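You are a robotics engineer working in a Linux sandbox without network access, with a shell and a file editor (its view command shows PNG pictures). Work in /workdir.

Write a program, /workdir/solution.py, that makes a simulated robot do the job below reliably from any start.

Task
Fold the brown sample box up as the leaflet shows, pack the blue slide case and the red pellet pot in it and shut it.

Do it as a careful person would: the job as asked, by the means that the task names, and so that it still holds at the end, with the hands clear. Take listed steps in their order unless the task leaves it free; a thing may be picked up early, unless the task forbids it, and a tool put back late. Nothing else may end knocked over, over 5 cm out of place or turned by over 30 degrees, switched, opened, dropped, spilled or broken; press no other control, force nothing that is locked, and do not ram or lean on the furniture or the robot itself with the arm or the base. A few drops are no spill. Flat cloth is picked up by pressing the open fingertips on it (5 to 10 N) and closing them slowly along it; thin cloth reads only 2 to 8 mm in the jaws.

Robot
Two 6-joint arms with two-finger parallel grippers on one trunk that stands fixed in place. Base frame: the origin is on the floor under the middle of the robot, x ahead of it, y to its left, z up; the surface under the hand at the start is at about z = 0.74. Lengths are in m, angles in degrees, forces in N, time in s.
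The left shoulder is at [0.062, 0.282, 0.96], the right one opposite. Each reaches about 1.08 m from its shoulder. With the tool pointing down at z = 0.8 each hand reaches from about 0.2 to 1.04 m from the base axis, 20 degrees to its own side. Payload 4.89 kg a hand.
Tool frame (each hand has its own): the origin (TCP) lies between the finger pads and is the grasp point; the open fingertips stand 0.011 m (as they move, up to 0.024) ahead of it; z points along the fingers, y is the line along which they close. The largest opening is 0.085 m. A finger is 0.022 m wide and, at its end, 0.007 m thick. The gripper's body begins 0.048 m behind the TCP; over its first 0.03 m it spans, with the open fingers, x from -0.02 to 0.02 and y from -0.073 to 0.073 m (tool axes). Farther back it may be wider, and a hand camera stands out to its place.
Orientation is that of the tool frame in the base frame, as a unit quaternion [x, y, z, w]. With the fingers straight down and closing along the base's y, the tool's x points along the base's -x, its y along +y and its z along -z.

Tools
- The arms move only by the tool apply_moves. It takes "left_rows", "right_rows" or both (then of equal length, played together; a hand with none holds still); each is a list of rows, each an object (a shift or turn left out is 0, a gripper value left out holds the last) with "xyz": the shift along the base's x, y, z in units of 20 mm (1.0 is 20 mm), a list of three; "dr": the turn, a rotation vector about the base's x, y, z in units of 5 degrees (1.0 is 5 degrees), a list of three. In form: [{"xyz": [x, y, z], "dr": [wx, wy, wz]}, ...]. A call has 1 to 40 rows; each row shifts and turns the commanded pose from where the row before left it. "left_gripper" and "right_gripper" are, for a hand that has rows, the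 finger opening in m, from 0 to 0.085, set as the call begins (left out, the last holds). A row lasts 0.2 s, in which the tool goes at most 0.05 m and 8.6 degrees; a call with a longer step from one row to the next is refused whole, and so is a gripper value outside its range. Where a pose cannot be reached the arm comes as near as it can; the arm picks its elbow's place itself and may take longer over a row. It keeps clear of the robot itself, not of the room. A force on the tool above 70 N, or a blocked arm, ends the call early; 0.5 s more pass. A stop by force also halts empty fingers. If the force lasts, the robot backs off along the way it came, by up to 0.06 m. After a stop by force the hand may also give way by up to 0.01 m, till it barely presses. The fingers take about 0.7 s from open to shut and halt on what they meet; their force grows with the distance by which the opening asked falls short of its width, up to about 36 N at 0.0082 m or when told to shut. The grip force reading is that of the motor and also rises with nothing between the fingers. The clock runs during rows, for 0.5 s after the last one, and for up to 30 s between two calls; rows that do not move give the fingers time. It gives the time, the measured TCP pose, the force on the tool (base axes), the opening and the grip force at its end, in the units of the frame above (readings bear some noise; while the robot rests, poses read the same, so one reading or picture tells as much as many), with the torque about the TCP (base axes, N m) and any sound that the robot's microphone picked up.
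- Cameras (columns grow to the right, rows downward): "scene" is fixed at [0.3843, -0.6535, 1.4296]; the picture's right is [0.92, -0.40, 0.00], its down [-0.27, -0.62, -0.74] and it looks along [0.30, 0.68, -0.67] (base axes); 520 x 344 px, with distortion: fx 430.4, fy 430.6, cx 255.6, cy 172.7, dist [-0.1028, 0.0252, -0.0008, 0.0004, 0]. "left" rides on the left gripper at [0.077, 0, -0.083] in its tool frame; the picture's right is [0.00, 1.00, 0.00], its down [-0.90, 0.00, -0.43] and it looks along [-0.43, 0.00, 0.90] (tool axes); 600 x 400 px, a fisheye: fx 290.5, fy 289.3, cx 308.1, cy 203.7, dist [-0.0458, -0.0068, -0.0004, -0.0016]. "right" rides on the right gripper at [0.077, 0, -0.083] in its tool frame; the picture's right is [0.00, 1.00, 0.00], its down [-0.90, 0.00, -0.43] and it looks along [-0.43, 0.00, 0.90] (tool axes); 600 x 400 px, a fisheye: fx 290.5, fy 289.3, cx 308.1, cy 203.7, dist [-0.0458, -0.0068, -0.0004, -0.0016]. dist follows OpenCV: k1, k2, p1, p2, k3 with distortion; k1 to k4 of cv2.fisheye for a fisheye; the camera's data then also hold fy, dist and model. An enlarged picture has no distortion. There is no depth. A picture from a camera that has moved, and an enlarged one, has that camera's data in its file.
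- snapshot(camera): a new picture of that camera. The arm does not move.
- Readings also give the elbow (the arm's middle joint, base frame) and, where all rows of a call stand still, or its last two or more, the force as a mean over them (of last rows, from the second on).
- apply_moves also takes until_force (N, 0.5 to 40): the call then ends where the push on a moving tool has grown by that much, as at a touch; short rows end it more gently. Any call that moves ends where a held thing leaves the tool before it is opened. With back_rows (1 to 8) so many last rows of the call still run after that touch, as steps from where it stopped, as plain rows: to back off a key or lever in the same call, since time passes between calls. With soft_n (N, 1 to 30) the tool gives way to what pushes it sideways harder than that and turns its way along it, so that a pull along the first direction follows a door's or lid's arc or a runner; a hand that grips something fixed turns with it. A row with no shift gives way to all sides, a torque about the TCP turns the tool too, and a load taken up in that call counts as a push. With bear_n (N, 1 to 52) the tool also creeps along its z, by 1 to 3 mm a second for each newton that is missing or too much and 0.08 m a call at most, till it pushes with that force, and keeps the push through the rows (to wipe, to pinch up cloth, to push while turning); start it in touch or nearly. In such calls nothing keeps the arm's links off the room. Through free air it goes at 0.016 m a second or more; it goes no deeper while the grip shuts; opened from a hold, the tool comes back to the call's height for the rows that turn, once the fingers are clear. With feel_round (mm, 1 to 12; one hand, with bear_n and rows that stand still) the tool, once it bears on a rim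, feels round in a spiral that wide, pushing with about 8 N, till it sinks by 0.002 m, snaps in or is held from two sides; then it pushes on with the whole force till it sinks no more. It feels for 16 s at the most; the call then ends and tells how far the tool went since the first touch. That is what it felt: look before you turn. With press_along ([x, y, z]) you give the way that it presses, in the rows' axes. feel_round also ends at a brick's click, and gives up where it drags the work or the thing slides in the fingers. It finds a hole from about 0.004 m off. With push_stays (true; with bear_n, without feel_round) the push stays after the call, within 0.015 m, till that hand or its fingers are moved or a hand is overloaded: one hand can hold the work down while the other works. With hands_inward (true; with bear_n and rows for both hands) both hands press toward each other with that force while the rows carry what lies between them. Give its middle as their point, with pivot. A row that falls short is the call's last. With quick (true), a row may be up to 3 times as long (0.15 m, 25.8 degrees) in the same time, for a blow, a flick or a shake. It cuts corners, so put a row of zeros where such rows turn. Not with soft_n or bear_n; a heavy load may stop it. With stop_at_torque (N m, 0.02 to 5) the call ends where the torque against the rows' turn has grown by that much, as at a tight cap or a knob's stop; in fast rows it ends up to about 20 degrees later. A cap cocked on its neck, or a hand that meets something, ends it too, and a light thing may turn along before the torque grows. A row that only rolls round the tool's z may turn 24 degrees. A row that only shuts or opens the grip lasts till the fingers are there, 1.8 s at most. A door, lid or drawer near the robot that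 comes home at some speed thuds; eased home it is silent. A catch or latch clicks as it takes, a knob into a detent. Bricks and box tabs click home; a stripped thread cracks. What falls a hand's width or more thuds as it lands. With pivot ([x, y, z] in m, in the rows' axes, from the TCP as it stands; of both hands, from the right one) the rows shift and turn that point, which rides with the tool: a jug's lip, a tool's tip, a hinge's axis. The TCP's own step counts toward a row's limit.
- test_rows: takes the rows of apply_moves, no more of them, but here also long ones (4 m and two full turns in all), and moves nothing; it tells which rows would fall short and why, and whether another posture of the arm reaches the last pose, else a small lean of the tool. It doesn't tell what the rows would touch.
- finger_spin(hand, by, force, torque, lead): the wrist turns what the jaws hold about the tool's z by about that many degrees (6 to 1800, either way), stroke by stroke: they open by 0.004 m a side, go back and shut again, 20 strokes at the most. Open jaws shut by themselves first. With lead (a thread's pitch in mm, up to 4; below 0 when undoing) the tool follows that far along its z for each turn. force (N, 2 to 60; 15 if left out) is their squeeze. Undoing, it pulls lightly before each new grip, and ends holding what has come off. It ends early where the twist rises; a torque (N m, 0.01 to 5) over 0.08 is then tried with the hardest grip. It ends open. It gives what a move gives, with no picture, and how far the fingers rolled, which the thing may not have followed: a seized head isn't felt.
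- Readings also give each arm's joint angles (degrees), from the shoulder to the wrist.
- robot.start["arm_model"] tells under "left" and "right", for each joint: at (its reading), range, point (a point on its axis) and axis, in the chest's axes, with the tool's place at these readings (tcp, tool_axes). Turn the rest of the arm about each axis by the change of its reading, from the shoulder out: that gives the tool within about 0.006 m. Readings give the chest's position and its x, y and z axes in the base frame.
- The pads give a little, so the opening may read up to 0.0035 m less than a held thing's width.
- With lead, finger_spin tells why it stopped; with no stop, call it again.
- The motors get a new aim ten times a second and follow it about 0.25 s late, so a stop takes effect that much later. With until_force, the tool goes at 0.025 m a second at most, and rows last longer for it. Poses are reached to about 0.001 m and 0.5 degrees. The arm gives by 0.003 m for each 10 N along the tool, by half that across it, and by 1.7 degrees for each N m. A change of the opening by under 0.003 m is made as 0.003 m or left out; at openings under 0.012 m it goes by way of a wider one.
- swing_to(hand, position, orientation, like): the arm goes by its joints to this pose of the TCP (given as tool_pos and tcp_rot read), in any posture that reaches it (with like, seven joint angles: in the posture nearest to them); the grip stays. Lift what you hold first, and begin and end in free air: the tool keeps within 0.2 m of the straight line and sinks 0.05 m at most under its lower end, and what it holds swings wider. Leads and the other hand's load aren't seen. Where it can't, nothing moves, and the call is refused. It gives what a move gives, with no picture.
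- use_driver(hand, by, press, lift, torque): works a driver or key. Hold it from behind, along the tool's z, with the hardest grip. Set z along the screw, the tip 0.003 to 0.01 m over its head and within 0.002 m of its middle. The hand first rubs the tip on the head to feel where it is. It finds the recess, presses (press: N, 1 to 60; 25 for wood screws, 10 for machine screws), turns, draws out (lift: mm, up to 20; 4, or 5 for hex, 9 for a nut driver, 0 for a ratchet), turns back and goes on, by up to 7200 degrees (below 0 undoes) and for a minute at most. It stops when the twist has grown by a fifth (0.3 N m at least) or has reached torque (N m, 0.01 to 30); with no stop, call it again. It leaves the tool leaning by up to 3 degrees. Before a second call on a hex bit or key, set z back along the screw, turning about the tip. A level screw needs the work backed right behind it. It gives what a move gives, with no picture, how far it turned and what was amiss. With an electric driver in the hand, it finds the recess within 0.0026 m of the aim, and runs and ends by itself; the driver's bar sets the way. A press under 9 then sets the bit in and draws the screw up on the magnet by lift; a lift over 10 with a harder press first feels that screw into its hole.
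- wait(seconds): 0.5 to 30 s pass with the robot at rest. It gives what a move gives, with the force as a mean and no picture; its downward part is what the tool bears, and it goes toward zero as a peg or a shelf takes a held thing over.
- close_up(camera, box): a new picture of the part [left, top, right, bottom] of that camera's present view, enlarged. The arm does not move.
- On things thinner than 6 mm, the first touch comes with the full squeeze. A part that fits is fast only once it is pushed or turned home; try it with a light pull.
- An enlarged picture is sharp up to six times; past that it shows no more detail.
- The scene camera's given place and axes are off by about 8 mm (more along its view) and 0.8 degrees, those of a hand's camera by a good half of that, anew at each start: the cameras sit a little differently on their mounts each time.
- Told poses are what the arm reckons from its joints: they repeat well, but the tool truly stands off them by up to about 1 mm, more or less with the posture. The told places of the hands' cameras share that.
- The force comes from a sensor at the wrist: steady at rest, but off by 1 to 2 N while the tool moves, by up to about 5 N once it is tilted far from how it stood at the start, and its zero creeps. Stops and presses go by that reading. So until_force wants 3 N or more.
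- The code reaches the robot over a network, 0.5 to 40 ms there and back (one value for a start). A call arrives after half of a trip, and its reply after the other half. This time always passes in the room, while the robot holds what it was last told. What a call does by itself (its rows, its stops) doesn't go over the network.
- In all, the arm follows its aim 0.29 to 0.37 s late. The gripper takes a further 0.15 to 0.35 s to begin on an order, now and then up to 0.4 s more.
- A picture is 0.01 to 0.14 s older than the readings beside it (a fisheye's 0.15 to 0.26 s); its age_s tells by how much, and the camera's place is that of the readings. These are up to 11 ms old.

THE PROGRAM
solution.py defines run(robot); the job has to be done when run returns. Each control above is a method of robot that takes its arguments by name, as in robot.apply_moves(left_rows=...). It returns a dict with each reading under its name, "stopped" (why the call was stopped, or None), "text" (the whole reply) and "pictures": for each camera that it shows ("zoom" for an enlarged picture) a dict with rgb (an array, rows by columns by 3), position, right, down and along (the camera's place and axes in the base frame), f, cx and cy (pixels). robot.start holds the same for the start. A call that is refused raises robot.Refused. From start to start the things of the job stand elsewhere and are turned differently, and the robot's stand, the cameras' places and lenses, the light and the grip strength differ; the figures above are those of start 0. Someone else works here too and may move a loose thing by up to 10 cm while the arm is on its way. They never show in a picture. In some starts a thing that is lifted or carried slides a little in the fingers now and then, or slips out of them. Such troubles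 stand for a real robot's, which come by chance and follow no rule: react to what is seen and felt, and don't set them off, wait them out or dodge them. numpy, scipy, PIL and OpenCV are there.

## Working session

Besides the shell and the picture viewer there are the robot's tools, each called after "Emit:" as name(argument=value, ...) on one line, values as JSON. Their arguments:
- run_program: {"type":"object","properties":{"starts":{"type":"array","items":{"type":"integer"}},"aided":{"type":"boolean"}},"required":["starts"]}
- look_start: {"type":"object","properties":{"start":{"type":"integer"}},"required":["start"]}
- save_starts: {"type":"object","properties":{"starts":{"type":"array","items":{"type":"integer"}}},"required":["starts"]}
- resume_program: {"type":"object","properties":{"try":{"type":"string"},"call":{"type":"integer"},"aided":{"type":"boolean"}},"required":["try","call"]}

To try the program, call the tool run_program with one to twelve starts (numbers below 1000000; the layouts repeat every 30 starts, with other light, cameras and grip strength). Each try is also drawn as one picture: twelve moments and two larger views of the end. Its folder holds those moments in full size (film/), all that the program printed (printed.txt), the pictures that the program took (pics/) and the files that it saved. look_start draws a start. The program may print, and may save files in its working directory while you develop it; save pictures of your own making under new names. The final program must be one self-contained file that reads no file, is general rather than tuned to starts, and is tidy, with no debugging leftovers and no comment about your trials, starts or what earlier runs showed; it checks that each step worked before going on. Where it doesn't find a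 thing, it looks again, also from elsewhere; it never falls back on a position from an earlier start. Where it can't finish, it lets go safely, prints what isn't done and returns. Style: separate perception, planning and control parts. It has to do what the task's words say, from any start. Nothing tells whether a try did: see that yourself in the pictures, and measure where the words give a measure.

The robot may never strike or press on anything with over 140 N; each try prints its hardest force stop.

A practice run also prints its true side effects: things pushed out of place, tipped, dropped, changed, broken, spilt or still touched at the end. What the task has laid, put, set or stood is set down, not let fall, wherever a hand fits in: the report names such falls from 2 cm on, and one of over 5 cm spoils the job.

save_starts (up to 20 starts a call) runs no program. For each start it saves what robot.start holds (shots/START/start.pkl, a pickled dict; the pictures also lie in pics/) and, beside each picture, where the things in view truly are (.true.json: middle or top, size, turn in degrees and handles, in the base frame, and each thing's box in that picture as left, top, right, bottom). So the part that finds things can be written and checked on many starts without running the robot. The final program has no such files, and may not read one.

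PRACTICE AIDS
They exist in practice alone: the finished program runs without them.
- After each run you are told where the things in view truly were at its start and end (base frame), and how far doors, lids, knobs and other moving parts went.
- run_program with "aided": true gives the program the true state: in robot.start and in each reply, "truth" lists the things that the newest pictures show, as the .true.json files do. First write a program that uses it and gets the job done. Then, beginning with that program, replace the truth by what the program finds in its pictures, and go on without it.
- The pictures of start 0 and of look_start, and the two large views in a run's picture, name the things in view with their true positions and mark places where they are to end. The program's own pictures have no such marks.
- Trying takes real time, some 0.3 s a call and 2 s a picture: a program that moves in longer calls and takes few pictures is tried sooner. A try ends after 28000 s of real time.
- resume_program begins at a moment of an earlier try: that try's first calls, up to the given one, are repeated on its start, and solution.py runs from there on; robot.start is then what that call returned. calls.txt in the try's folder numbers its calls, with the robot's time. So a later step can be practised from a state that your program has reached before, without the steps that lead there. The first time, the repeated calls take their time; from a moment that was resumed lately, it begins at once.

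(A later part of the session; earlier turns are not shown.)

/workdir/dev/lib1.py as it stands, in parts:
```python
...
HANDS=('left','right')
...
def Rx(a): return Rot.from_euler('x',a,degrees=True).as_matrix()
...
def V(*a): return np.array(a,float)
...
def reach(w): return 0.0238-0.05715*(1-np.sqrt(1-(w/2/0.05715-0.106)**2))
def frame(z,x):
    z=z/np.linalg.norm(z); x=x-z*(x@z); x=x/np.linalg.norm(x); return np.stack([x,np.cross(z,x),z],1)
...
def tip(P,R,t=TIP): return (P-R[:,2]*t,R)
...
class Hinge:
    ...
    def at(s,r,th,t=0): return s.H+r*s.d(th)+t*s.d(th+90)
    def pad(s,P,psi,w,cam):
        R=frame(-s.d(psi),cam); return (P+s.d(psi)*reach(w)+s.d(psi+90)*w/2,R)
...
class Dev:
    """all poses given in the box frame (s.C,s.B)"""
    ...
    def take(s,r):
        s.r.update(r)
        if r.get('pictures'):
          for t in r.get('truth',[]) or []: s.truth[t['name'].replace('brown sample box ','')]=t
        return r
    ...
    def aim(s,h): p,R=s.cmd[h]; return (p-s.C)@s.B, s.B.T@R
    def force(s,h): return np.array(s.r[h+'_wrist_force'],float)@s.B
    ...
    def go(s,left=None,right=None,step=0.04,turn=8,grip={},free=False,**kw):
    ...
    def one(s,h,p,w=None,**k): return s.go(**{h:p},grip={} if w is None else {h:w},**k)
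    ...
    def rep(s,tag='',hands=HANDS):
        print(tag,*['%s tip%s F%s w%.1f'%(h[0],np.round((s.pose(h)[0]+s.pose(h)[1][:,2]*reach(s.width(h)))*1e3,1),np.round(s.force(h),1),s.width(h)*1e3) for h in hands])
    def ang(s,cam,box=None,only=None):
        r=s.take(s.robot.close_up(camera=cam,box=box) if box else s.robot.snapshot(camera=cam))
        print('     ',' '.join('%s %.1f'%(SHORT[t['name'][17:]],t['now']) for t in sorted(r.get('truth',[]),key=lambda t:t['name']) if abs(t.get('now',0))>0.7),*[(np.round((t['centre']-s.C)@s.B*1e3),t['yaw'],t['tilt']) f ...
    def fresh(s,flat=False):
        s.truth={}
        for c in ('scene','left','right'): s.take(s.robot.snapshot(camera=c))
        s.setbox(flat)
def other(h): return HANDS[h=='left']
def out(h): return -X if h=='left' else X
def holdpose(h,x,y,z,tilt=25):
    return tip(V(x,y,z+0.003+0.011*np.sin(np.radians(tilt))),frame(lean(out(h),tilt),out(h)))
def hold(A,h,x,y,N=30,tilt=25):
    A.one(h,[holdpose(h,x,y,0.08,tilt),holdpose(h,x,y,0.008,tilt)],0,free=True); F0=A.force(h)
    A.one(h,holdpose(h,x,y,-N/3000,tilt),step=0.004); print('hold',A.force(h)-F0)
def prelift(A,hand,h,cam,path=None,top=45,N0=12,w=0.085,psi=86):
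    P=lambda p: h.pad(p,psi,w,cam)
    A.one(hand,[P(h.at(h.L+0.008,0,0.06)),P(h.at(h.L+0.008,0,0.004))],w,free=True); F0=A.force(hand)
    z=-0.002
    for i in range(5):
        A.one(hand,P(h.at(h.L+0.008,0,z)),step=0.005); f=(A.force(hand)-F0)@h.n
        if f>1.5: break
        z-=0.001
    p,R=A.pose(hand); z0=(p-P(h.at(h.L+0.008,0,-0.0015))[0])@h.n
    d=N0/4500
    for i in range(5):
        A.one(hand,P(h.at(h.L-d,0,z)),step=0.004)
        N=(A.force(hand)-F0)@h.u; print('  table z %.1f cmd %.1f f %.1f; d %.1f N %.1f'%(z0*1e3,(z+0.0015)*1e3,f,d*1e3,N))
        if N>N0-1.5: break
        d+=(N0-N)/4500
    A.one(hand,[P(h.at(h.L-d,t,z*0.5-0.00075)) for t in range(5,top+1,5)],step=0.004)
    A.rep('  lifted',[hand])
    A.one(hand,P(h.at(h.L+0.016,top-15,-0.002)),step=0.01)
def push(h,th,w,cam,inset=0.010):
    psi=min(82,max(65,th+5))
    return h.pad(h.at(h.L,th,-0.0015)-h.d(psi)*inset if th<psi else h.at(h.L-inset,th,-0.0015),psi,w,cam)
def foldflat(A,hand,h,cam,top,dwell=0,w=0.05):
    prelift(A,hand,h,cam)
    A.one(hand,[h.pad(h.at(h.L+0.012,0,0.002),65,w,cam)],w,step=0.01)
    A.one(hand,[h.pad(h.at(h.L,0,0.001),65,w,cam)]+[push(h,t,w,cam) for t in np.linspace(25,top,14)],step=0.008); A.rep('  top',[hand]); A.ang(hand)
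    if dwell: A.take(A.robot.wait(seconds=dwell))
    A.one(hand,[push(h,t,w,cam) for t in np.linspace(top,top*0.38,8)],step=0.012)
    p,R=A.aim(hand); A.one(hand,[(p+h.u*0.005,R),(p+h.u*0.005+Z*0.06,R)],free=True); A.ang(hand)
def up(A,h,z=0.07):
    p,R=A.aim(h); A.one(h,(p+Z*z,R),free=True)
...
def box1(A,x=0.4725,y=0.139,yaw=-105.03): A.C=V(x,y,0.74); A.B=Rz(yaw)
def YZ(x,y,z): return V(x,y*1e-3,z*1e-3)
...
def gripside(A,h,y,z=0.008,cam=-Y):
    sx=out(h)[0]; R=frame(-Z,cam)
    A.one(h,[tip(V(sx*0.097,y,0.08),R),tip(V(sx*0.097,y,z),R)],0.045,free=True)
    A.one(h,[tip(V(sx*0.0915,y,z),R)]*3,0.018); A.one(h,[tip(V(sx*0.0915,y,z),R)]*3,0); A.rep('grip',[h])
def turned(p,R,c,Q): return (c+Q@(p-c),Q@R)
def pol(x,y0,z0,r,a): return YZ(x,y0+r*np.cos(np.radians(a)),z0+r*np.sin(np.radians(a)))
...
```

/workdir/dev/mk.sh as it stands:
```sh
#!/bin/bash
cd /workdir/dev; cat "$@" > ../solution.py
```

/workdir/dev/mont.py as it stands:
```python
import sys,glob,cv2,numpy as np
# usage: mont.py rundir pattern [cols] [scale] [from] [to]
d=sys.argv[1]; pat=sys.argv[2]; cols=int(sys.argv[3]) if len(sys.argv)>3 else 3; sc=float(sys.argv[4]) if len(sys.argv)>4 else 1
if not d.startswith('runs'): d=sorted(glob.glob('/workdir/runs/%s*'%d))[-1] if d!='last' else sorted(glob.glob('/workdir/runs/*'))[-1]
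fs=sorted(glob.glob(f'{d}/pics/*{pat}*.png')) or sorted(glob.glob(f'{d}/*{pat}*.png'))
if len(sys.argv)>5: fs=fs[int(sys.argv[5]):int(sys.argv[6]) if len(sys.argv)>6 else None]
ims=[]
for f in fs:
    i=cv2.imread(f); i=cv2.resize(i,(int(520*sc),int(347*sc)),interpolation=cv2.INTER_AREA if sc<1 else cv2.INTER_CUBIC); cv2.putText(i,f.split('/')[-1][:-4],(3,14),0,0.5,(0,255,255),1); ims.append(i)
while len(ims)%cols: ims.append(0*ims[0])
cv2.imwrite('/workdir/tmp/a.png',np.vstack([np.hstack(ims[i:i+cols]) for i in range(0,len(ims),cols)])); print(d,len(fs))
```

Emit:
resume_program(try="017_start1", call=62, aided=true)

```text
start 1: the program ran to its end; ended at 118 s after 19 calls; force stops 0; side effects: sample box left side is still touched; picture: runs/020_start1/film.png
truly, at the start (base frame, m): brown sample box middle [0.472, 0.139, 0.741], turned -105.0 degrees; blue slide case middle [0.569, -0.28, 0.753], turned -143.0 degrees; brown sample box inside top [0.473, 0.139, 0.743], turned -105.0 degrees; red pellet pot middle [0.528, -0.217, 0.753], turned -157.0 degrees; grey sample tray middle [0.548, -0.247, 0.744], turned -147.0 degrees; brown sample box left back ear middle [0.584, 0.225, 0.741], turned to 0.0 degrees (shut 90.0, open 0.0); brown sample box left side middle [0.501, 0.247, 0.741], turned to 0.0 degrees (shut 90.0, open 0.0); brown sample box left lid wing middle [0.664, 0.193, 0.741], turned to 0.0 degrees (shut 90.0, open 0.0); yellow lens cloth middle [0.63, -0.482, 0.762], its own corners [[0.596, -0.401, 0.741], [0.587, -0.474, 0.758], [0.646, -0.615, 0.741], [0.599, -0.498, 0.768]], 18% lying open; brown sample box back wall middle [0.556, 0.116, 0.741], turned to -0.0 degrees (shut 90.0, open 0.0); brown sample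 box lid middle [0.635, 0.095, 0.741], turned to -0.0 degrees (shut 90.0, open 0.0); brown sample box left front ear middle [0.415, 0.27, 0.741], turned to -0.0 degrees (shut 90.0, open 0.0); brown sample box front wall middle [0.387, 0.162, 0.741], turned to -0.0 degrees (shut 90.0, open 0.0); brown sample box lid flap middle [0.71, 0.075, 0.741], turned to 0.0 degrees (shut 90.0, open 0.0); brown sample box wall top middle [0.364, 0.168, 0.741], turned to -0.0 degrees (shut 90.0, open 0.0); brown sample box right back ear middle [0.526, 0.009, 0.741], turned to 0.0 degrees (shut 90.0, open 0.0)
truly, at the end (base frame, m): brown sample box middle [0.474, 0.139, 0.742], turned -105.0 degrees; blue slide case middle [0.569, -0.28, 0.753], turned -143.0 degrees; brown sample box inside top [0.475, 0.138, 0.743], turned -105.0 degrees; red pellet pot middle [0.528, -0.217, 0.753], turned -157.0 degrees; brown sample box left side middle [0.497, 0.227, 0.762], turned to 90.0 degrees (shut 90.0, open 0.0); brown sample box inner wall middle [0.373, 0.166, 0.794], turned to 0.3 degrees (shut 90.0, open 0.0); brown sample box left back ear middle [0.556, 0.188, 0.762], turned to 81.1 degrees (shut 90.0, open 0.0); brown sample box wall top middle [0.378, 0.164, 0.772], turned to 35.5 degrees (shut 90.0, open 0.0); brown sample box left front ear middle [0.428, 0.219, 0.762], turned to 86.0 degrees (shut 90.0, open 0.0); brown sample box front wall middle [0.394, 0.16, 0.755], turned to 40.7 degrees (shut 90.0, open 0.0); brown sample box right front ear middle [0.389, 0.084, 0.77], turned to 80.6 degrees (shut 90.0, open 0.0); brown sample box back wall middle [0.558, 0.116, 0.741], turned to 0.0 degrees (shut 90.0, open 0.0); brown sample box left lid wing middle [0.666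, 0.193, 0.742], turned to 0.0 degrees (shut 90.0, open 0.0); brown sample box right side middle [0.448, 0.043, 0.761], turned to 69.1 degrees (shut 90.0, open 0.0); brown sample box right back ear middle [0.518, 0.047, 0.769], turned to 80.8 degrees (shut 90.0, open 0.0); brown sample box lid middle [0.637, 0.095, 0.742], turned to -0.0 degrees (shut 90.0, open 0.0)
truly, parts that move: brown sample box left back ear turns from 90 (shut) to 0 (open) degrees: 0 at the start, 0 to 81.1 on the way, 81.1 at the end; brown sample box left side turns from 90 (shut) to 0 (open) degrees: 0 at the start, 0 to 90.1 on the way, 90 at the end; brown sample box left lid wing turns from 90 (shut) to 0 (open) degrees: 0 at the start, 0 to 0 on the way, 0 at the end; brown sample box back wall turns from 90 (shut) to 0 (open) degrees: -0 at the start, -0 to 3.8 on the way, 0 at the end; brown sample box lid turns from 90 (shut) to 0 (open) degrees: -0 at the start, -0 to -0 on the way, -0 at the end; brown sample box left front ear turns from 90 (shut) to 0 (open) degrees: -0 at the start, -0 to 111.3 on the way, 86 at the end; brown sample box front wall turns from 90 (shut) to 0 (open) degrees: -0 at the start, -0 to 91.6 on the way, 40.7 at the end; brown sample box lid flap turns from 90 (shut) to 0 (open) degrees: 0 at the start, 0 to 0 on the way, 0 at the end
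   drift left [ 0.5  0.7 -1.5]
grip l tip[-91.1   9.8   8.4] F[-0.8 -1.   2.8] w2.8
under l tip[-91.5  10.9  11.8] F[-1.  -0.8  2.7] w2.8 r tip[  19.4 -129.1   13.7] F[ 0.4 -0.8 -1.7] w50.4
      BW 3.8 LBE 81.1 LFE 81.4 LS 90.1 RBE 80.8 RFE 80.5 RS 65.1 (array([-0., -2.,  6.]), -105.0, 4)
down l tip[-91.5  10.8   8.2] F[-2.4  1.7 13.2] w2.8 r tip[  19.6 -129.5   13.8] F[ 0.7 -1.2 -2.4] w50.4
  up l tip[-91.5  12.3   8.1] F[ 0.1  2.6 12.2] w3.2 r tip[  19.2 -112.    50. ] F[ 1.4 -5.7 -0.9] w50.8
      FW 20.9 IW 10.2 LBE 81.1 LFE 81.5 LS 89.7 RBE 80.8 RFE 80.5 RS 65.1 WT 11.7 (array([0., 2., 2.]), -105.0, 0)
  up l tip[-91.5  12.3   8. ] F[ 1.5  0.8 12. ] w3.2 r tip[ 19.8 -79.   71.3] F[-0.4 -3.1 -1.3] w50.4
      FW 52.9 IW 6.8 LBE 81.1 LFE 86.9 LS 89.8 RBE 80.8 RFE 80.5 RS 65.1 WT 8.2 (array([0., 2., 2.]), -104.0, 0)
  up l tip[-91.7  12.3   7.9] F[ 1.3 -0.1 12.3] w3.2 r tip[ 19.5 -44.2  81.9] F[-0.8 -2.3 -2.4] w50.4
      FW 83.7 IW 5.5 LBE 81.1 LFE 89.1 LS 89.8 RBE 80.8 RFE 86.5 RS 65.1 WT 6.6 (array([0., 2., 2.]), -104.0, 0)
  over l tip[-91.8  12.4   7.9] F[ 0.3  3.4 10.6] w3.2 r tip[ 19.7 -15.5  68.8] F[ 2.  -4.2  3.6] w50.8
      FW 91.4 IW 12.5 LBE 81.1 LFE 104.2 LS 89.8 RBE 80.8 RFE 106.2 RS 65.5 WT 38.5 (array([0., 2., 1.]), -104.0, 0)
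  over l tip[-91.9  12.4   7.8] F[ 0.9  3.1 13.1] w3.2 r tip[ 19.3 -12.2  40. ] F[ 0.1 -2.7  4.5] w51.9
      FW 91.6 IW 9.5 LBE 81.1 LFE 111.3 LS 89.9 RBE 80.8 RFE 135.9 RS 90.9 WT 83.1 (array([0., 2., 1.]), -104.0, 0)
      FW 40.7 LBE 81.1 LFE 86.0 LS 90.0 RBE 80.8 RFE 80.6 RS 69.1 WT 35.5 (array([-1.,  0.,  2.]), -105.0, 0)
```

```bash
cd /workdir; ls runs/020_start1/pics; python3 dev/mont.py 020 right 3 1.1 2 8
```

```text
087_right.json
087_right.png
091_right.json
091_right.png
093_right.json
093_right.png
096_right.json
096_right.png
098_right.json
098_right.png
100_right.json
100_right.png
103_right.json
103_right.png
/workdir/runs/020_start1 5
```

View /workdir/tmp/a.png

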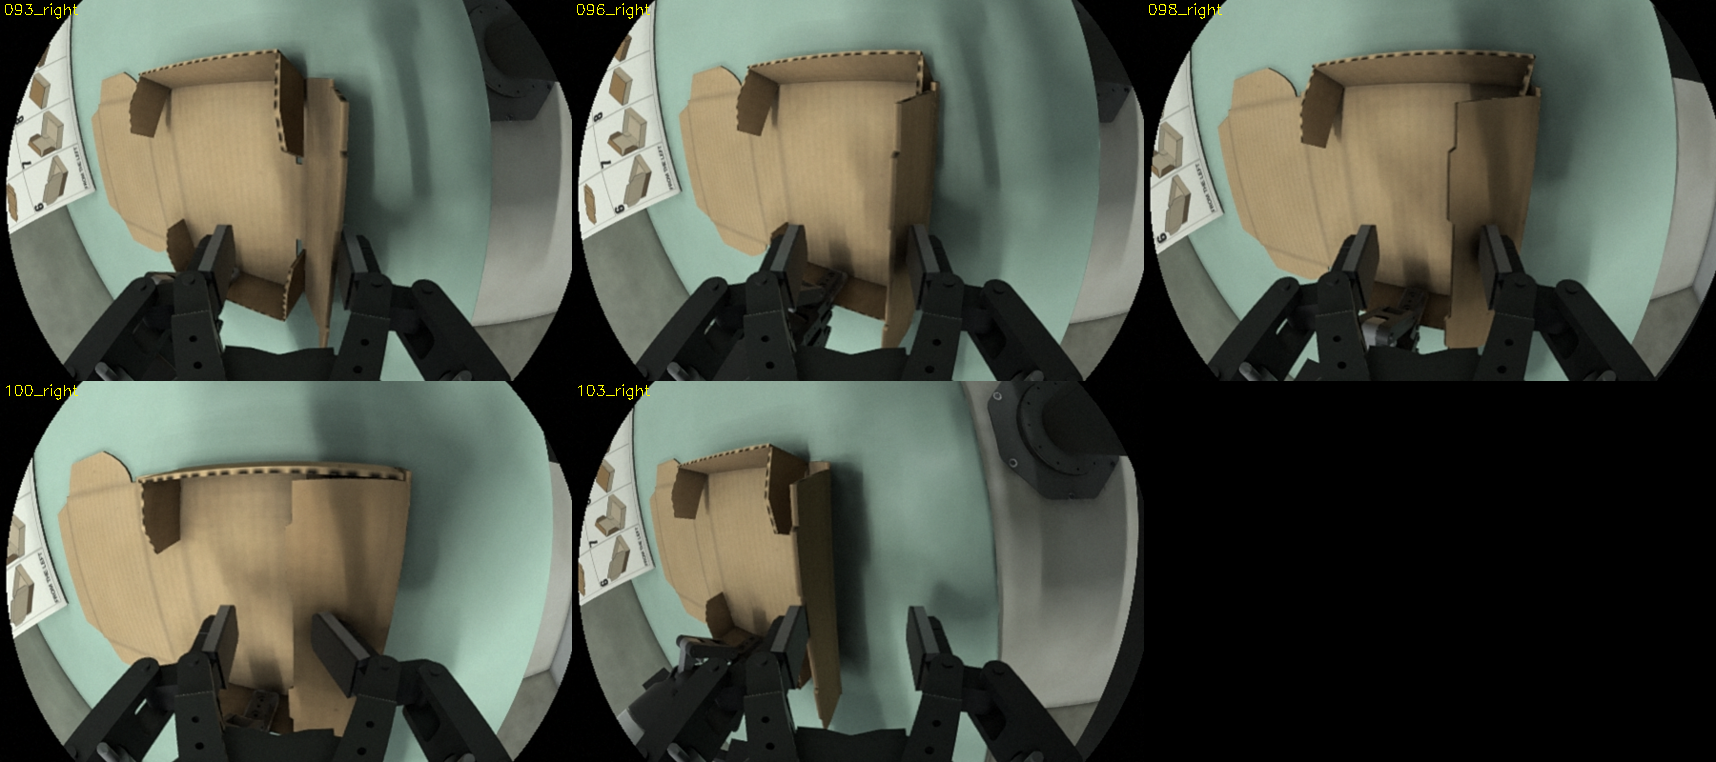

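```bash
cd /workdir; tail -2 runs/020_start1/calls.txt; cat > dev/e6.py <<'EOF'
def ctip(P,psi,cam): return tip(P,frame(-(Z*np.sin(np.radians(psi))-Y*np.cos(np.radians(psi))),cam))
def run(robot):
    A=Dev(robot); box1(A,0.4735,0.1385); x0=0.03
    A.one('right',[ctip(YZ(x0,-160,58),65,X)]*3,0)
    A.one('right',[ctip(YZ(x0,-115,58),65,X),ctip(YZ(x0,-82,72),65,X)]+[ctip(pol(x0,-66,45,33,a),65+(90-a)*0.25,X) for a in (90,70,50,35)],step=0.008); A.rep('a35'); A.ang('right')
    for a in (15,0,-12,-24,-36):
        A.one('right',ctip(pol(x0,-57,44,33,a),90,X),step=0.004); A.rep('a%d'%a); A.ang('right')
EOF
dev/mk.sh lib1.py e6.py
```

```text
80 117.8 s apply_moves
81 117.8 s snapshot
```

Emit:
resume_program(try="020_start1", call=80, aided=true)

```text
start 1: the program ran to its end; ended at 130 s after 13 calls; force stops 0; side effects: sample box inner is still touched; sample box left side is still touched; picture: runs/021_start1/film.png
truly, at the start (base frame, m): brown sample box middle [0.472, 0.139, 0.741], turned -105.0 degrees; blue slide case middle [0.569, -0.28, 0.753], turned -143.0 degrees; brown sample box inside top [0.473, 0.139, 0.743], turned -105.0 degrees; red pellet pot middle [0.528, -0.217, 0.753], turned -157.0 degrees; grey sample tray middle [0.548, -0.247, 0.744], turned -147.0 degrees; brown sample box left back ear middle [0.584, 0.225, 0.741], turned to 0.0 degrees (shut 90.0, open 0.0); brown sample box left side middle [0.501, 0.247, 0.741], turned to 0.0 degrees (shut 90.0, open 0.0); brown sample box left lid wing middle [0.664, 0.193, 0.741], turned to 0.0 degrees (shut 90.0, open 0.0); yellow lens cloth middle [0.63, -0.482, 0.762], its own corners [[0.596, -0.401, 0.741], [0.587, -0.474, 0.758], [0.646, -0.615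, 0.741], [0.599, -0.498, 0.768]], 18% lying open; brown sample box back wall middle [0.556, 0.116, 0.741], turned to -0.0 degrees (shut 90.0, open 0.0); brown sample box lid middle [0.635, 0.095, 0.741], turned to -0.0 degrees (shut 90.0, open 0.0); brown sample box left front ear middle [0.415, 0.27, 0.741], turned to -0.0 degrees (shut 90.0, open 0.0); brown sample box front wall middle [0.387, 0.162, 0.741], turned to -0.0 degrees (shut 90.0, open 0.0); brown sample box lid flap middle [0.71, 0.075, 0.741], turned to 0.0 degrees (shut 90.0, open 0.0); brown sample box wall top middle [0.364, 0.168, 0.741], turned to -0.0 degrees (shut 90.0, open 0.0); brown sample box right back ear middle [0.526, 0.009, 0.741], turned to 0.0 degrees (shut 90.0, open 0.0)
truly, at the end (base frame, m): brown sample box middle [0.473, 0.138, 0.741], turned -105.0 degrees; blue slide case middle [0.569, -0.28, 0.753], turned -143.0 degrees; brown sample box inside top [0.475, 0.138, 0.743], turned -105.0 degrees; red pellet pot middle [0.528, -0.217, 0.753], turned -157.0 degrees; brown sample box left side middle [0.497, 0.227, 0.762], turned to 90.0 degrees (shut 90.0, open 0.0); brown sample box inner wall middle [0.436, 0.148, 0.781], turned to 11.0 degrees (shut 90.0, open 0.0); brown sample box wall top middle [0.413, 0.154, 0.783], turned to 83.6 degrees (shut 90.0, open 0.0); brown sample box left back ear middle [0.555, 0.187, 0.762], turned to 81.1 degrees (shut 90.0, open 0.0); brown sample box right front ear middle [0.411, 0.08, 0.761], turned to 135.1 degrees (shut 90.0, open 0.0); brown sample box front wall middle [0.409, 0.155, 0.762], turned to 91.4 degrees (shut 90.0, open 0.0); brown sample box left front ear middle [0.436, 0.217, 0.762], turned to 105.5 degrees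 (shut 90.0, open 0.0); brown sample box right side middle [0.45, 0.051, 0.762], turned to 92.0 degrees (shut 90.0, open 0.0); brown sample box right back ear middle [0.521, 0.056, 0.761], turned to 80.8 degrees (shut 90.0, open 0.0); brown sample box back wall middle [0.558, 0.116, 0.741], turned to 0.0 degrees (shut 90.0, open 0.0); brown sample box left lid wing middle [0.666, 0.193, 0.742], turned to 0.0 degrees (shut 90.0, open 0.0); brown sample box lid middle [0.637, 0.095, 0.741], turned to -0.0 degrees (shut 90.0, open 0.0)
truly, parts that move: brown sample box left back ear turns from 90 (shut) to 0 (open) degrees: 0 at the start, 0 to 81.1 on the way, 81.1 at the end; brown sample box left side turns from 90 (shut) to 0 (open) degrees: 0 at the start, 0 to 90.1 on the way, 90 at the end; brown sample box left lid wing turns from 90 (shut) to 0 (open) degrees: 0 at the start, 0 to 0 on the way, 0 at the end; brown sample box back wall turns from 90 (shut) to 0 (open) degrees: -0 at the start, -0 to 3.8 on the way, 0 at the end; brown sample box lid turns from 90 (shut) to 0 (open) degrees: -0 at the start, -0 to -0 on the way, -0 at the end; brown sample box left front ear turns from 90 (shut) to 0 (open) degrees: -0 at the start, -0 to 111.3 on the way, 105.5 at the end; brown sample box front wall turns from 90 (shut) to 0 (open) degrees: -0 at the start, -0 to 91.6 on the way, 91.4 at the end; brown sample box lid flap turns from 90 (shut) to 0 (open) degrees: 0 at the start, 0 to 0 on the way, 0 at the end
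a35 l tip[-91.1  11.    7.1] F[-0.5 -0.2 10.5] w2.8 r tip[ 29.6 -39.4  64.6] F[-1.3 -1.2  1.7] w0.0
      FW 81.6 IW 5.4 LBE 81.1 LFE 89.0 LS 89.9 RBE 80.8 RFE 101.8 RS 69.5 WT 63.1 (array([ 1., -0.,  1.]), -105.0, 0)
a15 l tip[-91.   11.2   7.1] F[-0.6  1.8 11.7] w3.2 r tip[ 29.7 -26.9  53.6] F[ 0.4 -3.1  3.7] w0.0
      FW 90.9 IW 7.5 LBE 81.1 LFE 93.4 LS 89.9 RBE 80.8 RFE 122.5 RS 76.5 WT 69.3 (array([ 1., -0.,  1.]), -105.0, 0)
a0 l tip[-91.   11.2   7. ] F[-0.6  1.4 12.3] w3.2 r tip[ 29.6 -24.8  46.8] F[ 1.7 -2.1  6.2] w0.0
      FW 91.6 IW 9.2 LBE 81.1 LFE 108.9 LS 89.8 RBE 80.8 RFE 130.5 RS 83.5 WT 76.4 (array([ 1., -0.,  1.]), -105.0, 0)
a-12 l tip[-91.   11.2   7. ] F[-0.8  1.  10.7] w3.2 r tip[ 29.7 -24.6  41.1] F[ 1.3 -0.8  9.8] w0.0
      FW 91.6 IW 9.2 LBE 81.1 LFE 108.9 LS 89.9 RBE 80.8 RFE 135.7 RS 91.9 WT 84.3 (array([ 1., -0.,  1.]), -105.0, 0)
a-24 l tip[-91.3  11.3   6.7] F[-1.2  1.8 10.6] w3.2 r tip[ 29.7 -24.7  40.6] F[ 5.4  2.5 22.9] w0.0
      FW 91.5 IW 9.9 LBE 81.1 LFE 107.9 LS 90.0 RBE 80.8 RFE 135.5 RS 91.9 WT 84.1 (array([ 1., -0.,  1.]), -105.0, 0)
a-36 l tip[-91.3  11.3   6.7] F[-1.   1.9 12.7] w2.8 r tip[ 29.6 -24.7  40.4] F[ 7.7  7.8 34.8] w0.0
      FW 91.4 IW 11.0 LBE 81.1 LFE 105.5 LS 90.0 RBE 80.8 RFE 135.1 RS 92.0 WT 83.6 (array([ 1., -0.,  1.]), -105.0, 0)
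```

```bash
cd /workdir; cat >> dev/lib1.py <<'EOF'
def straddle(x,Apt,Bpt,cam):
    a=YZ(x,*Apt); b=YZ(x,*Bpt); w=np.linalg.norm(b-a); e=(b-a)/w; z=np.cross(e,X); z=z if z[2]<0 else -z
    return ((a+b)/2-z*reach(w),frame(z,cam)),w
def heard(A):
    t=A.r['text']; 
    for k,v in A.r.items():
        if 'sound' in k or 'heard' in k: print('   SOUND',k,v)
EOF
cat > dev/e6.py <<'EOF'
def run(robot):
    A=Dev(robot); box1(A,0.4735,0.1385); x0=0.02; w=0.05; cam=X
    h=Hinge(V(x0,-0.0665,0.0015),-Y,Z,0.087)
    Q=lambda a,r,psi: h.pad(pol(x0+0.015,-60,44,r,a),psi,w,cam)
    A.one('right',[Q(a,32,p) for a,p in ((90,70),(70,78),(50,86),(32,94),(16,100))],step=0.008); A.rep('over'); A.ang('right')
    g=A.aim('left')
    A.one('left',[g]*2+[(g[0]+Z*0.005,g[1])]*2,0.04); A.one('left',(g[0]+Z*0.09,g[1]),free=True); A.rep('released'); A.ang('right')
    P,w=straddle(-0.045,(-72,27),(-31,50),-X)
    A.one('left',[(P[0]+Z*0.05,P[1]),(P[0]+Z*0.008,P[1])],w,free=True); A.one('left',P,step=0.005); A.rep('straddle'); A.ang('left')
    p,R=A.aim('right'); A.one('right',[(p+Z*0.01,R),(p+Z*0.03+X*0.05,R)],free=True); A.rep('r off'); A.ang('left')
    gripside(A,'right',0.0,z=0.012); A.ang('left')
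    for a,b in (((-70,24),(-30,43)),((-69,22),(-31,33)),((-68,21),(-34,24)),((-68,18),(-42,18)),((-68,16),(-50,16))):
        P,w=straddle(-0.045,a,b,-X); A.one('left',[P]*2,w,step=0.005); A.rep('press'); A.ang('left')
    P,w=straddle(-0.045,(-68,16),(-58,16),-X); A.one('left',[P]*3,0.0,step=0.005); A.rep('pinch'); print(A.r['text'][-300:]); A.ang('left')
    A.go(left=[A.aim('left')]*3,right=[A.aim('right')]*3,grip={'left':0.04,'right':0.04}); A.ang('left')
    A.go(**{h:(A.aim(h)[0]+Z*0.1,A.aim(h)[1]) for h in HANDS},free=True); A.ang('left')
EOF
dev/mk.sh lib1.py e6.py
```

```text
(no output)
```

Emit:
resume_program(try="020_start1", call=74, aided=true)

```text
start 1: the program ran to its end; ended at 141 s after 30 calls; force stops 0; side effects: none; picture: runs/022_start1/film.png
truly, at the start (base frame, m): brown sample box middle [0.472, 0.139, 0.741], turned -105.0 degrees; blue slide case middle [0.569, -0.28, 0.753], turned -143.0 degrees; brown sample box inside top [0.473, 0.139, 0.743], turned -105.0 degrees; red pellet pot middle [0.528, -0.217, 0.753], turned -157.0 degrees; grey sample tray middle [0.548, -0.247, 0.744], turned -147.0 degrees; brown sample box left back ear middle [0.584, 0.225, 0.741], turned to 0.0 degrees (shut 90.0, open 0.0); brown sample box left side middle [0.501, 0.247, 0.741], turned to 0.0 degrees (shut 90.0, open 0.0); brown sample box left lid wing middle [0.664, 0.193, 0.741], turned to 0.0 degrees (shut 90.0, open 0.0); yellow lens cloth middle [0.63, -0.482, 0.762], its own corners [[0.596, -0.401, 0.741], [0.587, -0.474, 0.758], [0.646, -0.615, 0.741], [0.599, -0.498, 0.768]], 18% lying open; brown sample box back wall middle [0.556, 0.116, 0.741], turned to -0.0 degrees (shut 90.0, open 0.0);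 brown sample box lid middle [0.635, 0.095, 0.741], turned to -0.0 degrees (shut 90.0, open 0.0); brown sample box left front ear middle [0.415, 0.27, 0.741], turned to -0.0 degrees (shut 90.0, open 0.0); brown sample box front wall middle [0.387, 0.162, 0.741], turned to -0.0 degrees (shut 90.0, open 0.0); brown sample box lid flap middle [0.71, 0.075, 0.741], turned to 0.0 degrees (shut 90.0, open 0.0); brown sample box wall top middle [0.364, 0.168, 0.741], turned to -0.0 degrees (shut 90.0, open 0.0); brown sample box right back ear middle [0.526, 0.009, 0.741], turned to 0.0 degrees (shut 90.0, open 0.0)
truly, at the end (base frame, m): brown sample box middle [0.467, 0.142, 0.742], turned -103.0 degrees; blue slide case middle [0.569, -0.28, 0.753], turned -143.0 degrees; brown sample box inside top [0.469, 0.141, 0.743], turned -103.0 degrees; red pellet pot middle [0.528, -0.217, 0.753], turned -157.0 degrees; brown sample box inner wall middle [0.398, 0.158, 0.79], turned to 44.5 degrees (shut 90.0, open 0.0); brown sample box left front ear middle [0.42, 0.23, 0.77], turned to 81.6 degrees (shut 90.0, open 0.0); brown sample box right side middle [0.444, 0.045, 0.761], turned to 69.2 degrees (shut 90.0, open 0.0); brown sample box wall top middle [0.379, 0.162, 0.778], turned to 54.2 degrees (shut 90.0, open 0.0); brown sample box right back ear middle [0.515, 0.051, 0.769], turned to 80.8 degrees (shut 90.0, open 0.0); brown sample box right front ear middle [0.384, 0.084, 0.77], turned to 80.8 degrees (shut 90.0, open 0.0); brown sample box front wall middle [0.39, 0.16, 0.758], turned to 52.8 degrees (shut 90.0, open 0.0); brown sample box left side middle [0.49, 0.238, 0.761], turned to 68.6 degrees (shut 90.0, open 0.0); brown sample box left back ear middle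 [0.55, 0.202, 0.769], turned to 80.9 degrees (shut 90.0, open 0.0); brown sample box back wall middle [0.552, 0.121, 0.742], turned to -0.0 degrees (shut 90.0, open 0.0); brown sample box right lid wing middle [0.611, 0.002, 0.742], turned to 0.0 degrees (shut 90.0, open 0.0); brown sample box lid middle [0.632, 0.102, 0.742], turned to 0.1 degrees (shut 90.0, open 0.0)
truly, parts that move: brown sample box left back ear turns from 90 (shut) to 0 (open) degrees: 0 at the start, 0 to 81.1 on the way, 80.9 at the end; brown sample box left side turns from 90 (shut) to 0 (open) degrees: 0 at the start, 0 to 91.6 on the way, 68.6 at the end; brown sample box left lid wing turns from 90 (shut) to 0 (open) degrees: 0 at the start, 0 to 0 on the way, 0 at the end; brown sample box back wall turns from 90 (shut) to 0 (open) degrees: -0 at the start, -0 to 3.8 on the way, -0 at the end; brown sample box lid turns from 90 (shut) to 0 (open) degrees: -0 at the start, -0 to 0.1 on the way, 0.1 at the end; brown sample box left front ear turns from 90 (shut) to 0 (open) degrees: -0 at the start, -0 to 109.4 on the way, 81.6 at the end; brown sample box front wall turns from 90 (shut) to 0 (open) degrees: -0 at the start, -0 to 91.7 on the way, 52.8 at the end; brown sample box lid flap turns from 90 (shut) to 0 (open) degrees: 0 at the start, 0 to 0 on the way, 0 at the end
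3 RS 70.1 WT 57.7 (array([1., 4., 1.]), -104.0, 0)
straddle l tip[-45.5 -50.3  41.9] F[-1.7  2.8  9.4] w48.0 r tip[34.4 -3.9 48.8] F[0.1 0.3 1.5] w50.4
      FW 91.4 IW 14.0 LBE 81.1 LFE 101.1 LS 81.9 RBE 80.8 RFE 121.5 RS 72.3 WT 60.1 (array([1., 4., 1.]), -104.0, 0)
r off l tip[-45.4 -50.5  41.6] F[-2.6  2.7  9.1] w48.0 r tip[84.8 -4.  78.9] F[-0.4  0.2  0.6] w50.4
      FW 91.0 IW 14.0 LBE 81.1 LFE 100.7 LS 82.1 RBE 80.8 RFE 121.7 RS 72.5 WT 61.0 (array([1., 4., 1.]), -104.0, 0)
grip r tip[91.4 -0.4 11.3] F[ 0.7 -0.8 -0.2] w3.2
      FW 89.3 IW 11.5 LBE 81.0 LFE 99.0 LS 83.5 RBE 80.8 RFE 89.5 RS 89.7 WT 68.1 (array([-1.,  4.,  2.]), -104.0, 0)
press l tip[-45.4 -49.2  35.2] F[-1.4  2.2  5. ] w44.8 r tip[91.8 -0.6 11.3] F[ 1.8 -1.6  0.4] w3.2
      FW 89.4 IW 11.6 LBE 81.0 LFE 99.3 LS 86.4 RBE 80.8 RFE 89.5 RS 89.7 WT 78.3 (array([-1.,  4.,  2.]), -104.0, 0)
press l tip[-45.4 -49.   28.6] F[-0.4  0.9  4.5] w40.5 r tip[91.7 -0.5 11.3] F[ 1.5 -1.6 -0.2] w3.2
      FW 89.5 IW 11.8 LBE 81.0 LFE 97.0 LS 91.6 RBE 80.8 RFE 89.5 RS 89.8 WT 95.7 (array([-1.,  4.,  2.]), -104.0, 0)
press l tip[-44.9 -50.2  24.1] F[-2.2  0.9  5.3] w34.4 r tip[91.9 -0.6 11.3] F[ 1.5 -1.7 -0.1] w3.2
      FW 89.9 IW 27.1 LBE 81.0 LFE 91.7 LS 90.3 RBE 80.8 RFE 89.6 RS 89.9 WT 98.1 (array([-1.,  4.,  1.]), -104.0, 0)
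press l tip[-44.8 -53.6  20.9] F[-1.5  2.   5.4] w26.7 r tip[91.6 -1.2 11.2] F[ 1.  -3.   0.2] w3.2
      FW 89.9 IW 42.8 LBE 81.0 LFE 90.7 LS 90.2 RBE 80.8 RFE 89.6 RS 89.9 WT 98.0 (array([-1.,  3.,  1.]), -104.0, 0)
press l tip[-44.5 -57.3  17.9] F[-2.8  4.2  5.2] w19.6 r tip[91.6 -1.5 11.2] F[ 1.9 -3.8  0.1] w3.2
      FW 88.9 IW 59.8 LBE 81.0 LFE 89.5 LS 89.9 RBE 80.8 RFE 89.5 RS 89.9 WT 97.0 (array([-1.,  2.,  1.]), -104.0, 0)
pinch l tip[-44.5 -60.5  18.3] F[-1.   4.2  6.9] w16.4 r tip[91.  -2.  11.2] F[ 0.6 -5.5  0. ] w3.2
032
right_gripper_force: 39.4
right_joint angles: [37.6, 34.0, 0.0, 105.0, 139.0, 89.6, 51.9]
right_elbow: [0.2438, -0.2691, 1.3121]
left joints allow a turn about the tool's z of: [80.0, -260.0]
chest position: [-0.0, 0.0, 0.96]
chest axes: [[1.0, 0.0, 0.0001], [0.0, 1.0, 0.0], [-0.0001, 0.0, 1.0]]
      FW 88.3 IW 81.9 LBE 81.0 LFE 89.4 LS 88.4 RBE 80.8 RFE 89.4 RS 89.6 WT 83.0 (array([-2.,  1.,  1.]), -104.0, 0)
      FW 86.7 IW 63.3 LBE 81.0 LFE 89.2 LS 87.2 RBE 80.8 RFE 89.2 RS 87.2 WT 75.3 (array([-1., -1.,  2.]), -104.0, 0)
      FW 52.8 IW 44.5 LBE 80.9 LFE 81.6 LS 68.6 RBE 80.8 RFE 80.8 RS 69.2 WT 54.2 (array([-2., -7.,  2.]), -103.0, 0)
```

```bash
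cd /workdir; tail -8 runs/022_start1/calls.txt | tr '\n' ';'; cat > dev/e7.py <<'EOF'
def run(robot):
    A=Dev(robot); box1(A,0.4735,0.1385)
    A.take(robot.wait(seconds=3)); A.rep('wait')
    p,R=A.aim('left'); T=p+R[:,2]*reach(0.016)
    for k in range(3):
        A.one('left',[(p,R)]*2,0.019); A.one('left',[(p,R)]*4,0.0); A.rep('again')
    A.ang('left')
    for a in (4,8,12,6,0,-4,0):
        A.one('left',[turned(p,R,T-Y*0.008,Rx(a))]*2); A.rep('rot %d'%a); heard(A)
        if a in (12,0): A.ang('left')
EOF
dev/mk.sh lib1.py e7.py
```

```text
97 135.7 s apply_moves;98 135.7 s snapshot;99 137.5 s apply_moves;100 137.5 s snapshot;101 139.8 s apply_moves;102 139.8 s snapshot;103 141.0 s apply_moves;104 141.0 s snapshot;
```

Emit:
resume_program(try="022_start1", call=99, aided=true)

```text
start 1: the program ran to its end; ended at 159 s after 18 calls; force stops 0; side effects: sample box front is still touched; sample box inner is still touched; sample box right side is still touched; picture: runs/023_start1/film.png
truly, at the start (base frame, m): brown sample box middle [0.472, 0.139, 0.741], turned -105.0 degrees; blue slide case middle [0.569, -0.28, 0.753], turned -143.0 degrees; brown sample box inside top [0.473, 0.139, 0.743], turned -105.0 degrees; red pellet pot middle [0.528, -0.217, 0.753], turned -157.0 degrees; grey sample tray middle [0.548, -0.247, 0.744], turned -147.0 degrees; brown sample box left back ear middle [0.584, 0.225, 0.741], turned to 0.0 degrees (shut 90.0, open 0.0); brown sample box left side middle [0.501, 0.247, 0.741], turned to 0.0 degrees (shut 90.0, open 0.0); brown sample box left lid wing middle [0.664, 0.193, 0.741], turned to 0.0 degrees (shut 90.0, open 0.0); yellow lens cloth middle [0.63, -0.482, 0.762],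 its own corners [[0.596, -0.401, 0.741], [0.587, -0.474, 0.758], [0.646, -0.615, 0.741], [0.599, -0.498, 0.768]], 18% lying open; brown sample box back wall middle [0.556, 0.116, 0.741], turned to -0.0 degrees (shut 90.0, open 0.0); brown sample box lid middle [0.635, 0.095, 0.741], turned to -0.0 degrees (shut 90.0, open 0.0); brown sample box left front ear middle [0.415, 0.27, 0.741], turned to -0.0 degrees (shut 90.0, open 0.0); brown sample box front wall middle [0.387, 0.162, 0.741], turned to -0.0 degrees (shut 90.0, open 0.0); brown sample box lid flap middle [0.71, 0.075, 0.741], turned to 0.0 degrees (shut 90.0, open 0.0); brown sample box wall top middle [0.364, 0.168, 0.741], turned to -0.0 degrees (shut 90.0, open 0.0); brown sample box right back ear middle [0.526, 0.009, 0.741], turned to 0.0 degrees (shut 90.0, open 0.0)
truly, at the end (base frame, m): brown sample box middle [0.477, 0.139, 0.743], turned -104.0 degrees; blue slide case middle [0.569, -0.28, 0.753], turned -143.0 degrees; brown sample box inside top [0.479, 0.139, 0.744], turned -104.0 degrees; red pellet pot middle [0.528, -0.217, 0.753], turned -157.0 degrees; brown sample box right side middle [0.454, 0.05, 0.763], turned to 89.4 degrees (shut 90.0, open 0.0); brown sample box left front ear middle [0.432, 0.219, 0.763], turned to 89.6 degrees (shut 90.0, open 0.0); brown sample box wall top middle [0.416, 0.155, 0.783], turned to 85.6 degrees (shut 90.0, open 0.0); brown sample box inner wall middle [0.419, 0.154, 0.763], turned to 95.1 degrees (shut 90.0, open 0.0); brown sample box front wall middle [0.413, 0.156, 0.762], turned to 90.0 degrees (shut 90.0, open 0.0); brown sample box right front ear middle [0.399, 0.091, 0.762], turned to 89.6 degrees (shut 90.0, open 0.0); brown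 sample box right back ear middle [0.525, 0.056, 0.764], turned to 80.8 degrees (shut 90.0, open 0.0); brown sample box left side middle [0.5, 0.228, 0.763], turned to 88.8 degrees (shut 90.0, open 0.0); brown sample box left back ear middle [0.559, 0.189, 0.764], turned to 81.0 degrees (shut 90.0, open 0.0); brown sample box back wall middle [0.562, 0.117, 0.744], turned to -0.2 degrees (shut 90.0, open 0.0); brown sample box right lid wing middle [0.618, -0.003, 0.745], turned to 0.0 degrees (shut 90.0, open 0.0); brown sample box lid middle [0.641, 0.097, 0.745], turned to 0.1 degrees (shut 90.0, open 0.0)
truly, parts that move: brown sample box left back ear turns from 90 (shut) to 0 (open) degrees: 0 at the start, 0 to 81.1 on the way, 81 at the end; brown sample box left side turns from 90 (shut) to 0 (open) degrees: 0 at the start, 0 to 91.6 on the way, 88.8 at the end; brown sample box left lid wing turns from 90 (shut) to 0 (open) degrees: 0 at the start, 0 to 0 on the way, 0 at the end; brown sample box back wall turns from 90 (shut) to 0 (open) degrees: -0 at the start, -0.3 to 0.1 on the way, -0.2 at the end; brown sample box lid turns from 90 (shut) to 0 (open) degrees: -0 at the start, -0 to 0.1 on the way, 0.1 at the end; brown sample box left front ear turns from 90 (shut) to 0 (open) degrees: -0 at the start, -0 to 109.4 on the way, 89.6 at the end; brown sample box front wall turns from 90 (shut) to 0 (open) degrees: -0 at the start, -0 to 91.7 on the way, 90 at the end; brown sample box lid flap turns from 90 (shut) to 0 (open) degrees: 0 at the start, 0 to 0 on the way, 0 at the end
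wait l tip[-44.5 -60.6  18.3] F[-1.   4.   6.9] w16.0 r tip[91.1 -1.8 11.2] F[ 0.1 -5.7 -0.3] w3.2
again l tip[-44.7 -59.9  18.6] F[ 0.5  2.3 -0.7] w9.7 r tip[90.6 -0.1 11.9] F[-0.8 -1.9  0. ] w3.2
   NOTE heard: click, click
again l tip[-44.5 -59.6  18.6] F[ 0.9  2.1 -0.4] w9.7 r tip[90.9 -0.1 11.9] F[-1.4 -2.  -0.3] w3.2
again l tip[-44.3 -59.2  18.6] F[ 1.4  1.6 -0.2] w9.7 r tip[90.3 -0.2 12.1] F[-1.7 -1.8  0.1] w3.2
      FW 89.5 IW 98.9 LBE 81.0 LFE 89.5 LS 88.4 RBE 80.8 RFE 89.5 RS 89.4 WT 81.6 (array([-2.,  5.,  2.]), -104.0, 0)
rot 4 l tip[-44.2 -60.9  18.8] F[0.8 5.7 4.6] w9.9 r tip[90.2 -0.7 12.6] F[-2.3 -4.8  1.1] w3.2
   SOUND heard click, click
rot 8 l tip[-44.1 -61.4  18.6] F[1.5 6.5 4.3] w10.8 r tip[90.  -1.3 14.1] F[-1.3 -6.5  4.9] w3.2
   SOUND heard click, click
rot 12 l tip[-44.  -61.8  18.9] F[3.5 6.4 5.6] w11.6 r tip[89.8 -1.7 15.6] F[-0.7 -7.8  8.5] w3.2
   SOUND heard click, click
      FW 89.3 IW 99.8 LBE 81.0 LFE 89.5 LS 88.4 RBE 80.8 RFE 89.5 RS 89.4 WT 79.0 (array([-2.,  3.,  7.]), -104.0, 4)
rot 6 l tip[-44.3 -61.3  18.3] F[1.6 4.5 2.7] w9.9 r tip[90.3 -1.3 14.7] F[-1.  -5.8  7. ] w3.2
   SOUND heard click, click
rot 0 l tip[-44.2 -60.3  18.1] F[0.2 2.  6.1] w9.7 r tip[90.6 -1.1 13.5] F[-1.1 -3.5  3.6] w3.2
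   SOUND heard click, click
      FW 90.6 IW 95.5 LBE 81.0 LFE 90.0 LS 88.8 RBE 80.8 RFE 89.9 RS 89.4 WT 85.3 (array([-2.,  4.,  4.]), -105.0, 2)
rot -4 l tip[-44.2 -59.7  18.1] F[2.4 2.1 5.4] w9.9 r tip[91.  -1.5 10.8] F[-1.9 -2.6 -1.7] w2.8
   SOUND heard click, click
rot 0 l tip[-43.8 -60.6  18.2] F[2.2 2.2 7.3] w9.7 r tip[90.7 -1.4 11.9] F[-1.3 -3.6  0.5] w3.2
   SOUND heard click, click
      FW 90.0 IW 95.1 LBE 81.0 LFE 89.6 LS 88.8 RBE 80.8 RFE 89.6 RS 89.4 WT 85.6 (array([-1.,  3.,  3.]), -104.0, 1)
```

```bash
cd /workdir; tail -19 runs/023_start1/calls.txt | head -9| tr '\n' ';'; python3 - <<'EOF'
import re
s=open('/workdir/dev/lib1.py').read()
s=s.replace("def foldflat(A,hand,h,cam,top,dwell=0,w=0.05):\n    prelift(A,hand,h,cam)","def foldflat(A,hand,h,cam,top,dwell=0,w=0.05,N0=12):\n    prelift(A,hand,h,cam,N0=N0)")
s=s.replace("print('  table z %.1f cmd %.1f f %.1f; d %.1f N %.1f'%(z0*1e3,(z+0.0015)*1e3,f,d*1e3,N))","print('  N %.1f'%N,end='')")
s=s.replace("""    A.one(h,holdpose(h,x,y,-N/3000,tilt),step=0.004); print('hold',A.force(h)-F0)""","""    A.one(h,holdpose(h,x,y,-N/3000,tilt),step=0.004); F=A.force(h)-F0
    p,R=A.aim(h); A.one(h,(p+V(F[0],F[1],0)/4000,R))""")
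s=s.replace("psi=min(82,max(65,th+5))","psi=min(82,max(65,th+5)) if th<130 else 82+(th-130)*0.4")
s=s.replace("        s.r.update(r)\n","        s.r.pop('heard',None); s.r.update(r)\n")
open('/workdir/dev/lib1.py','w').write(s)
EOF
cat > dev/e7.py <<'EOF'
def run(robot):
    A=Dev(robot); box1(A,0.4735,0.1385)
    A.go(left=[A.aim('left')]*3,right=[A.aim('right')]*3,grip={'left':0.04,'right':0.04})
    A.go(**{h:(A.aim(h)[0]+Z*0.12,A.aim(h)[1]) for h in HANDS},free=True); A.fresh(); A.ang('left')
    for hand in HANDS:
        o=other(hand); sx=out(hand)[0]
        h=Hinge(V(sx*0.087,0.18,0.0015),sx*X,Z,0.033)
        A.go(**{hand:h.pad(h.at(h.L+0.008,0,0.1),86,0.085,-Y),o:holdpose(o,-sx*0.045,0.17,0.1)},grip={hand:0.085,o:0},free=True)
        hold(A,o,-sx*0.045,0.17,35)
        foldflat(A,hand,h,-Y,178,N0=14)
        if hand=='left': up(A,o)
    h=Hinge(V(0.015,0.2306,0.0015),Y,Z,0.033)
    A.one('right',h.pad(h.at(h.L+0.008,0,0.1),86,0.085,X),0.085,free=True)
    foldflat(A,'right',h,X,178,N0=19)
    up(A,'left')
EOF
dev/mk.sh lib1.py e7.py
```

```text
99 137.5 s apply_moves;100 141.0 s wait;101 143.3 s apply_moves;102 145.2 s apply_moves;103 146.6 s apply_moves;104 149.0 s apply_moves;105 150.2 s apply_moves;106 152.2 s apply_moves;107 152.2 s snapshot;
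```

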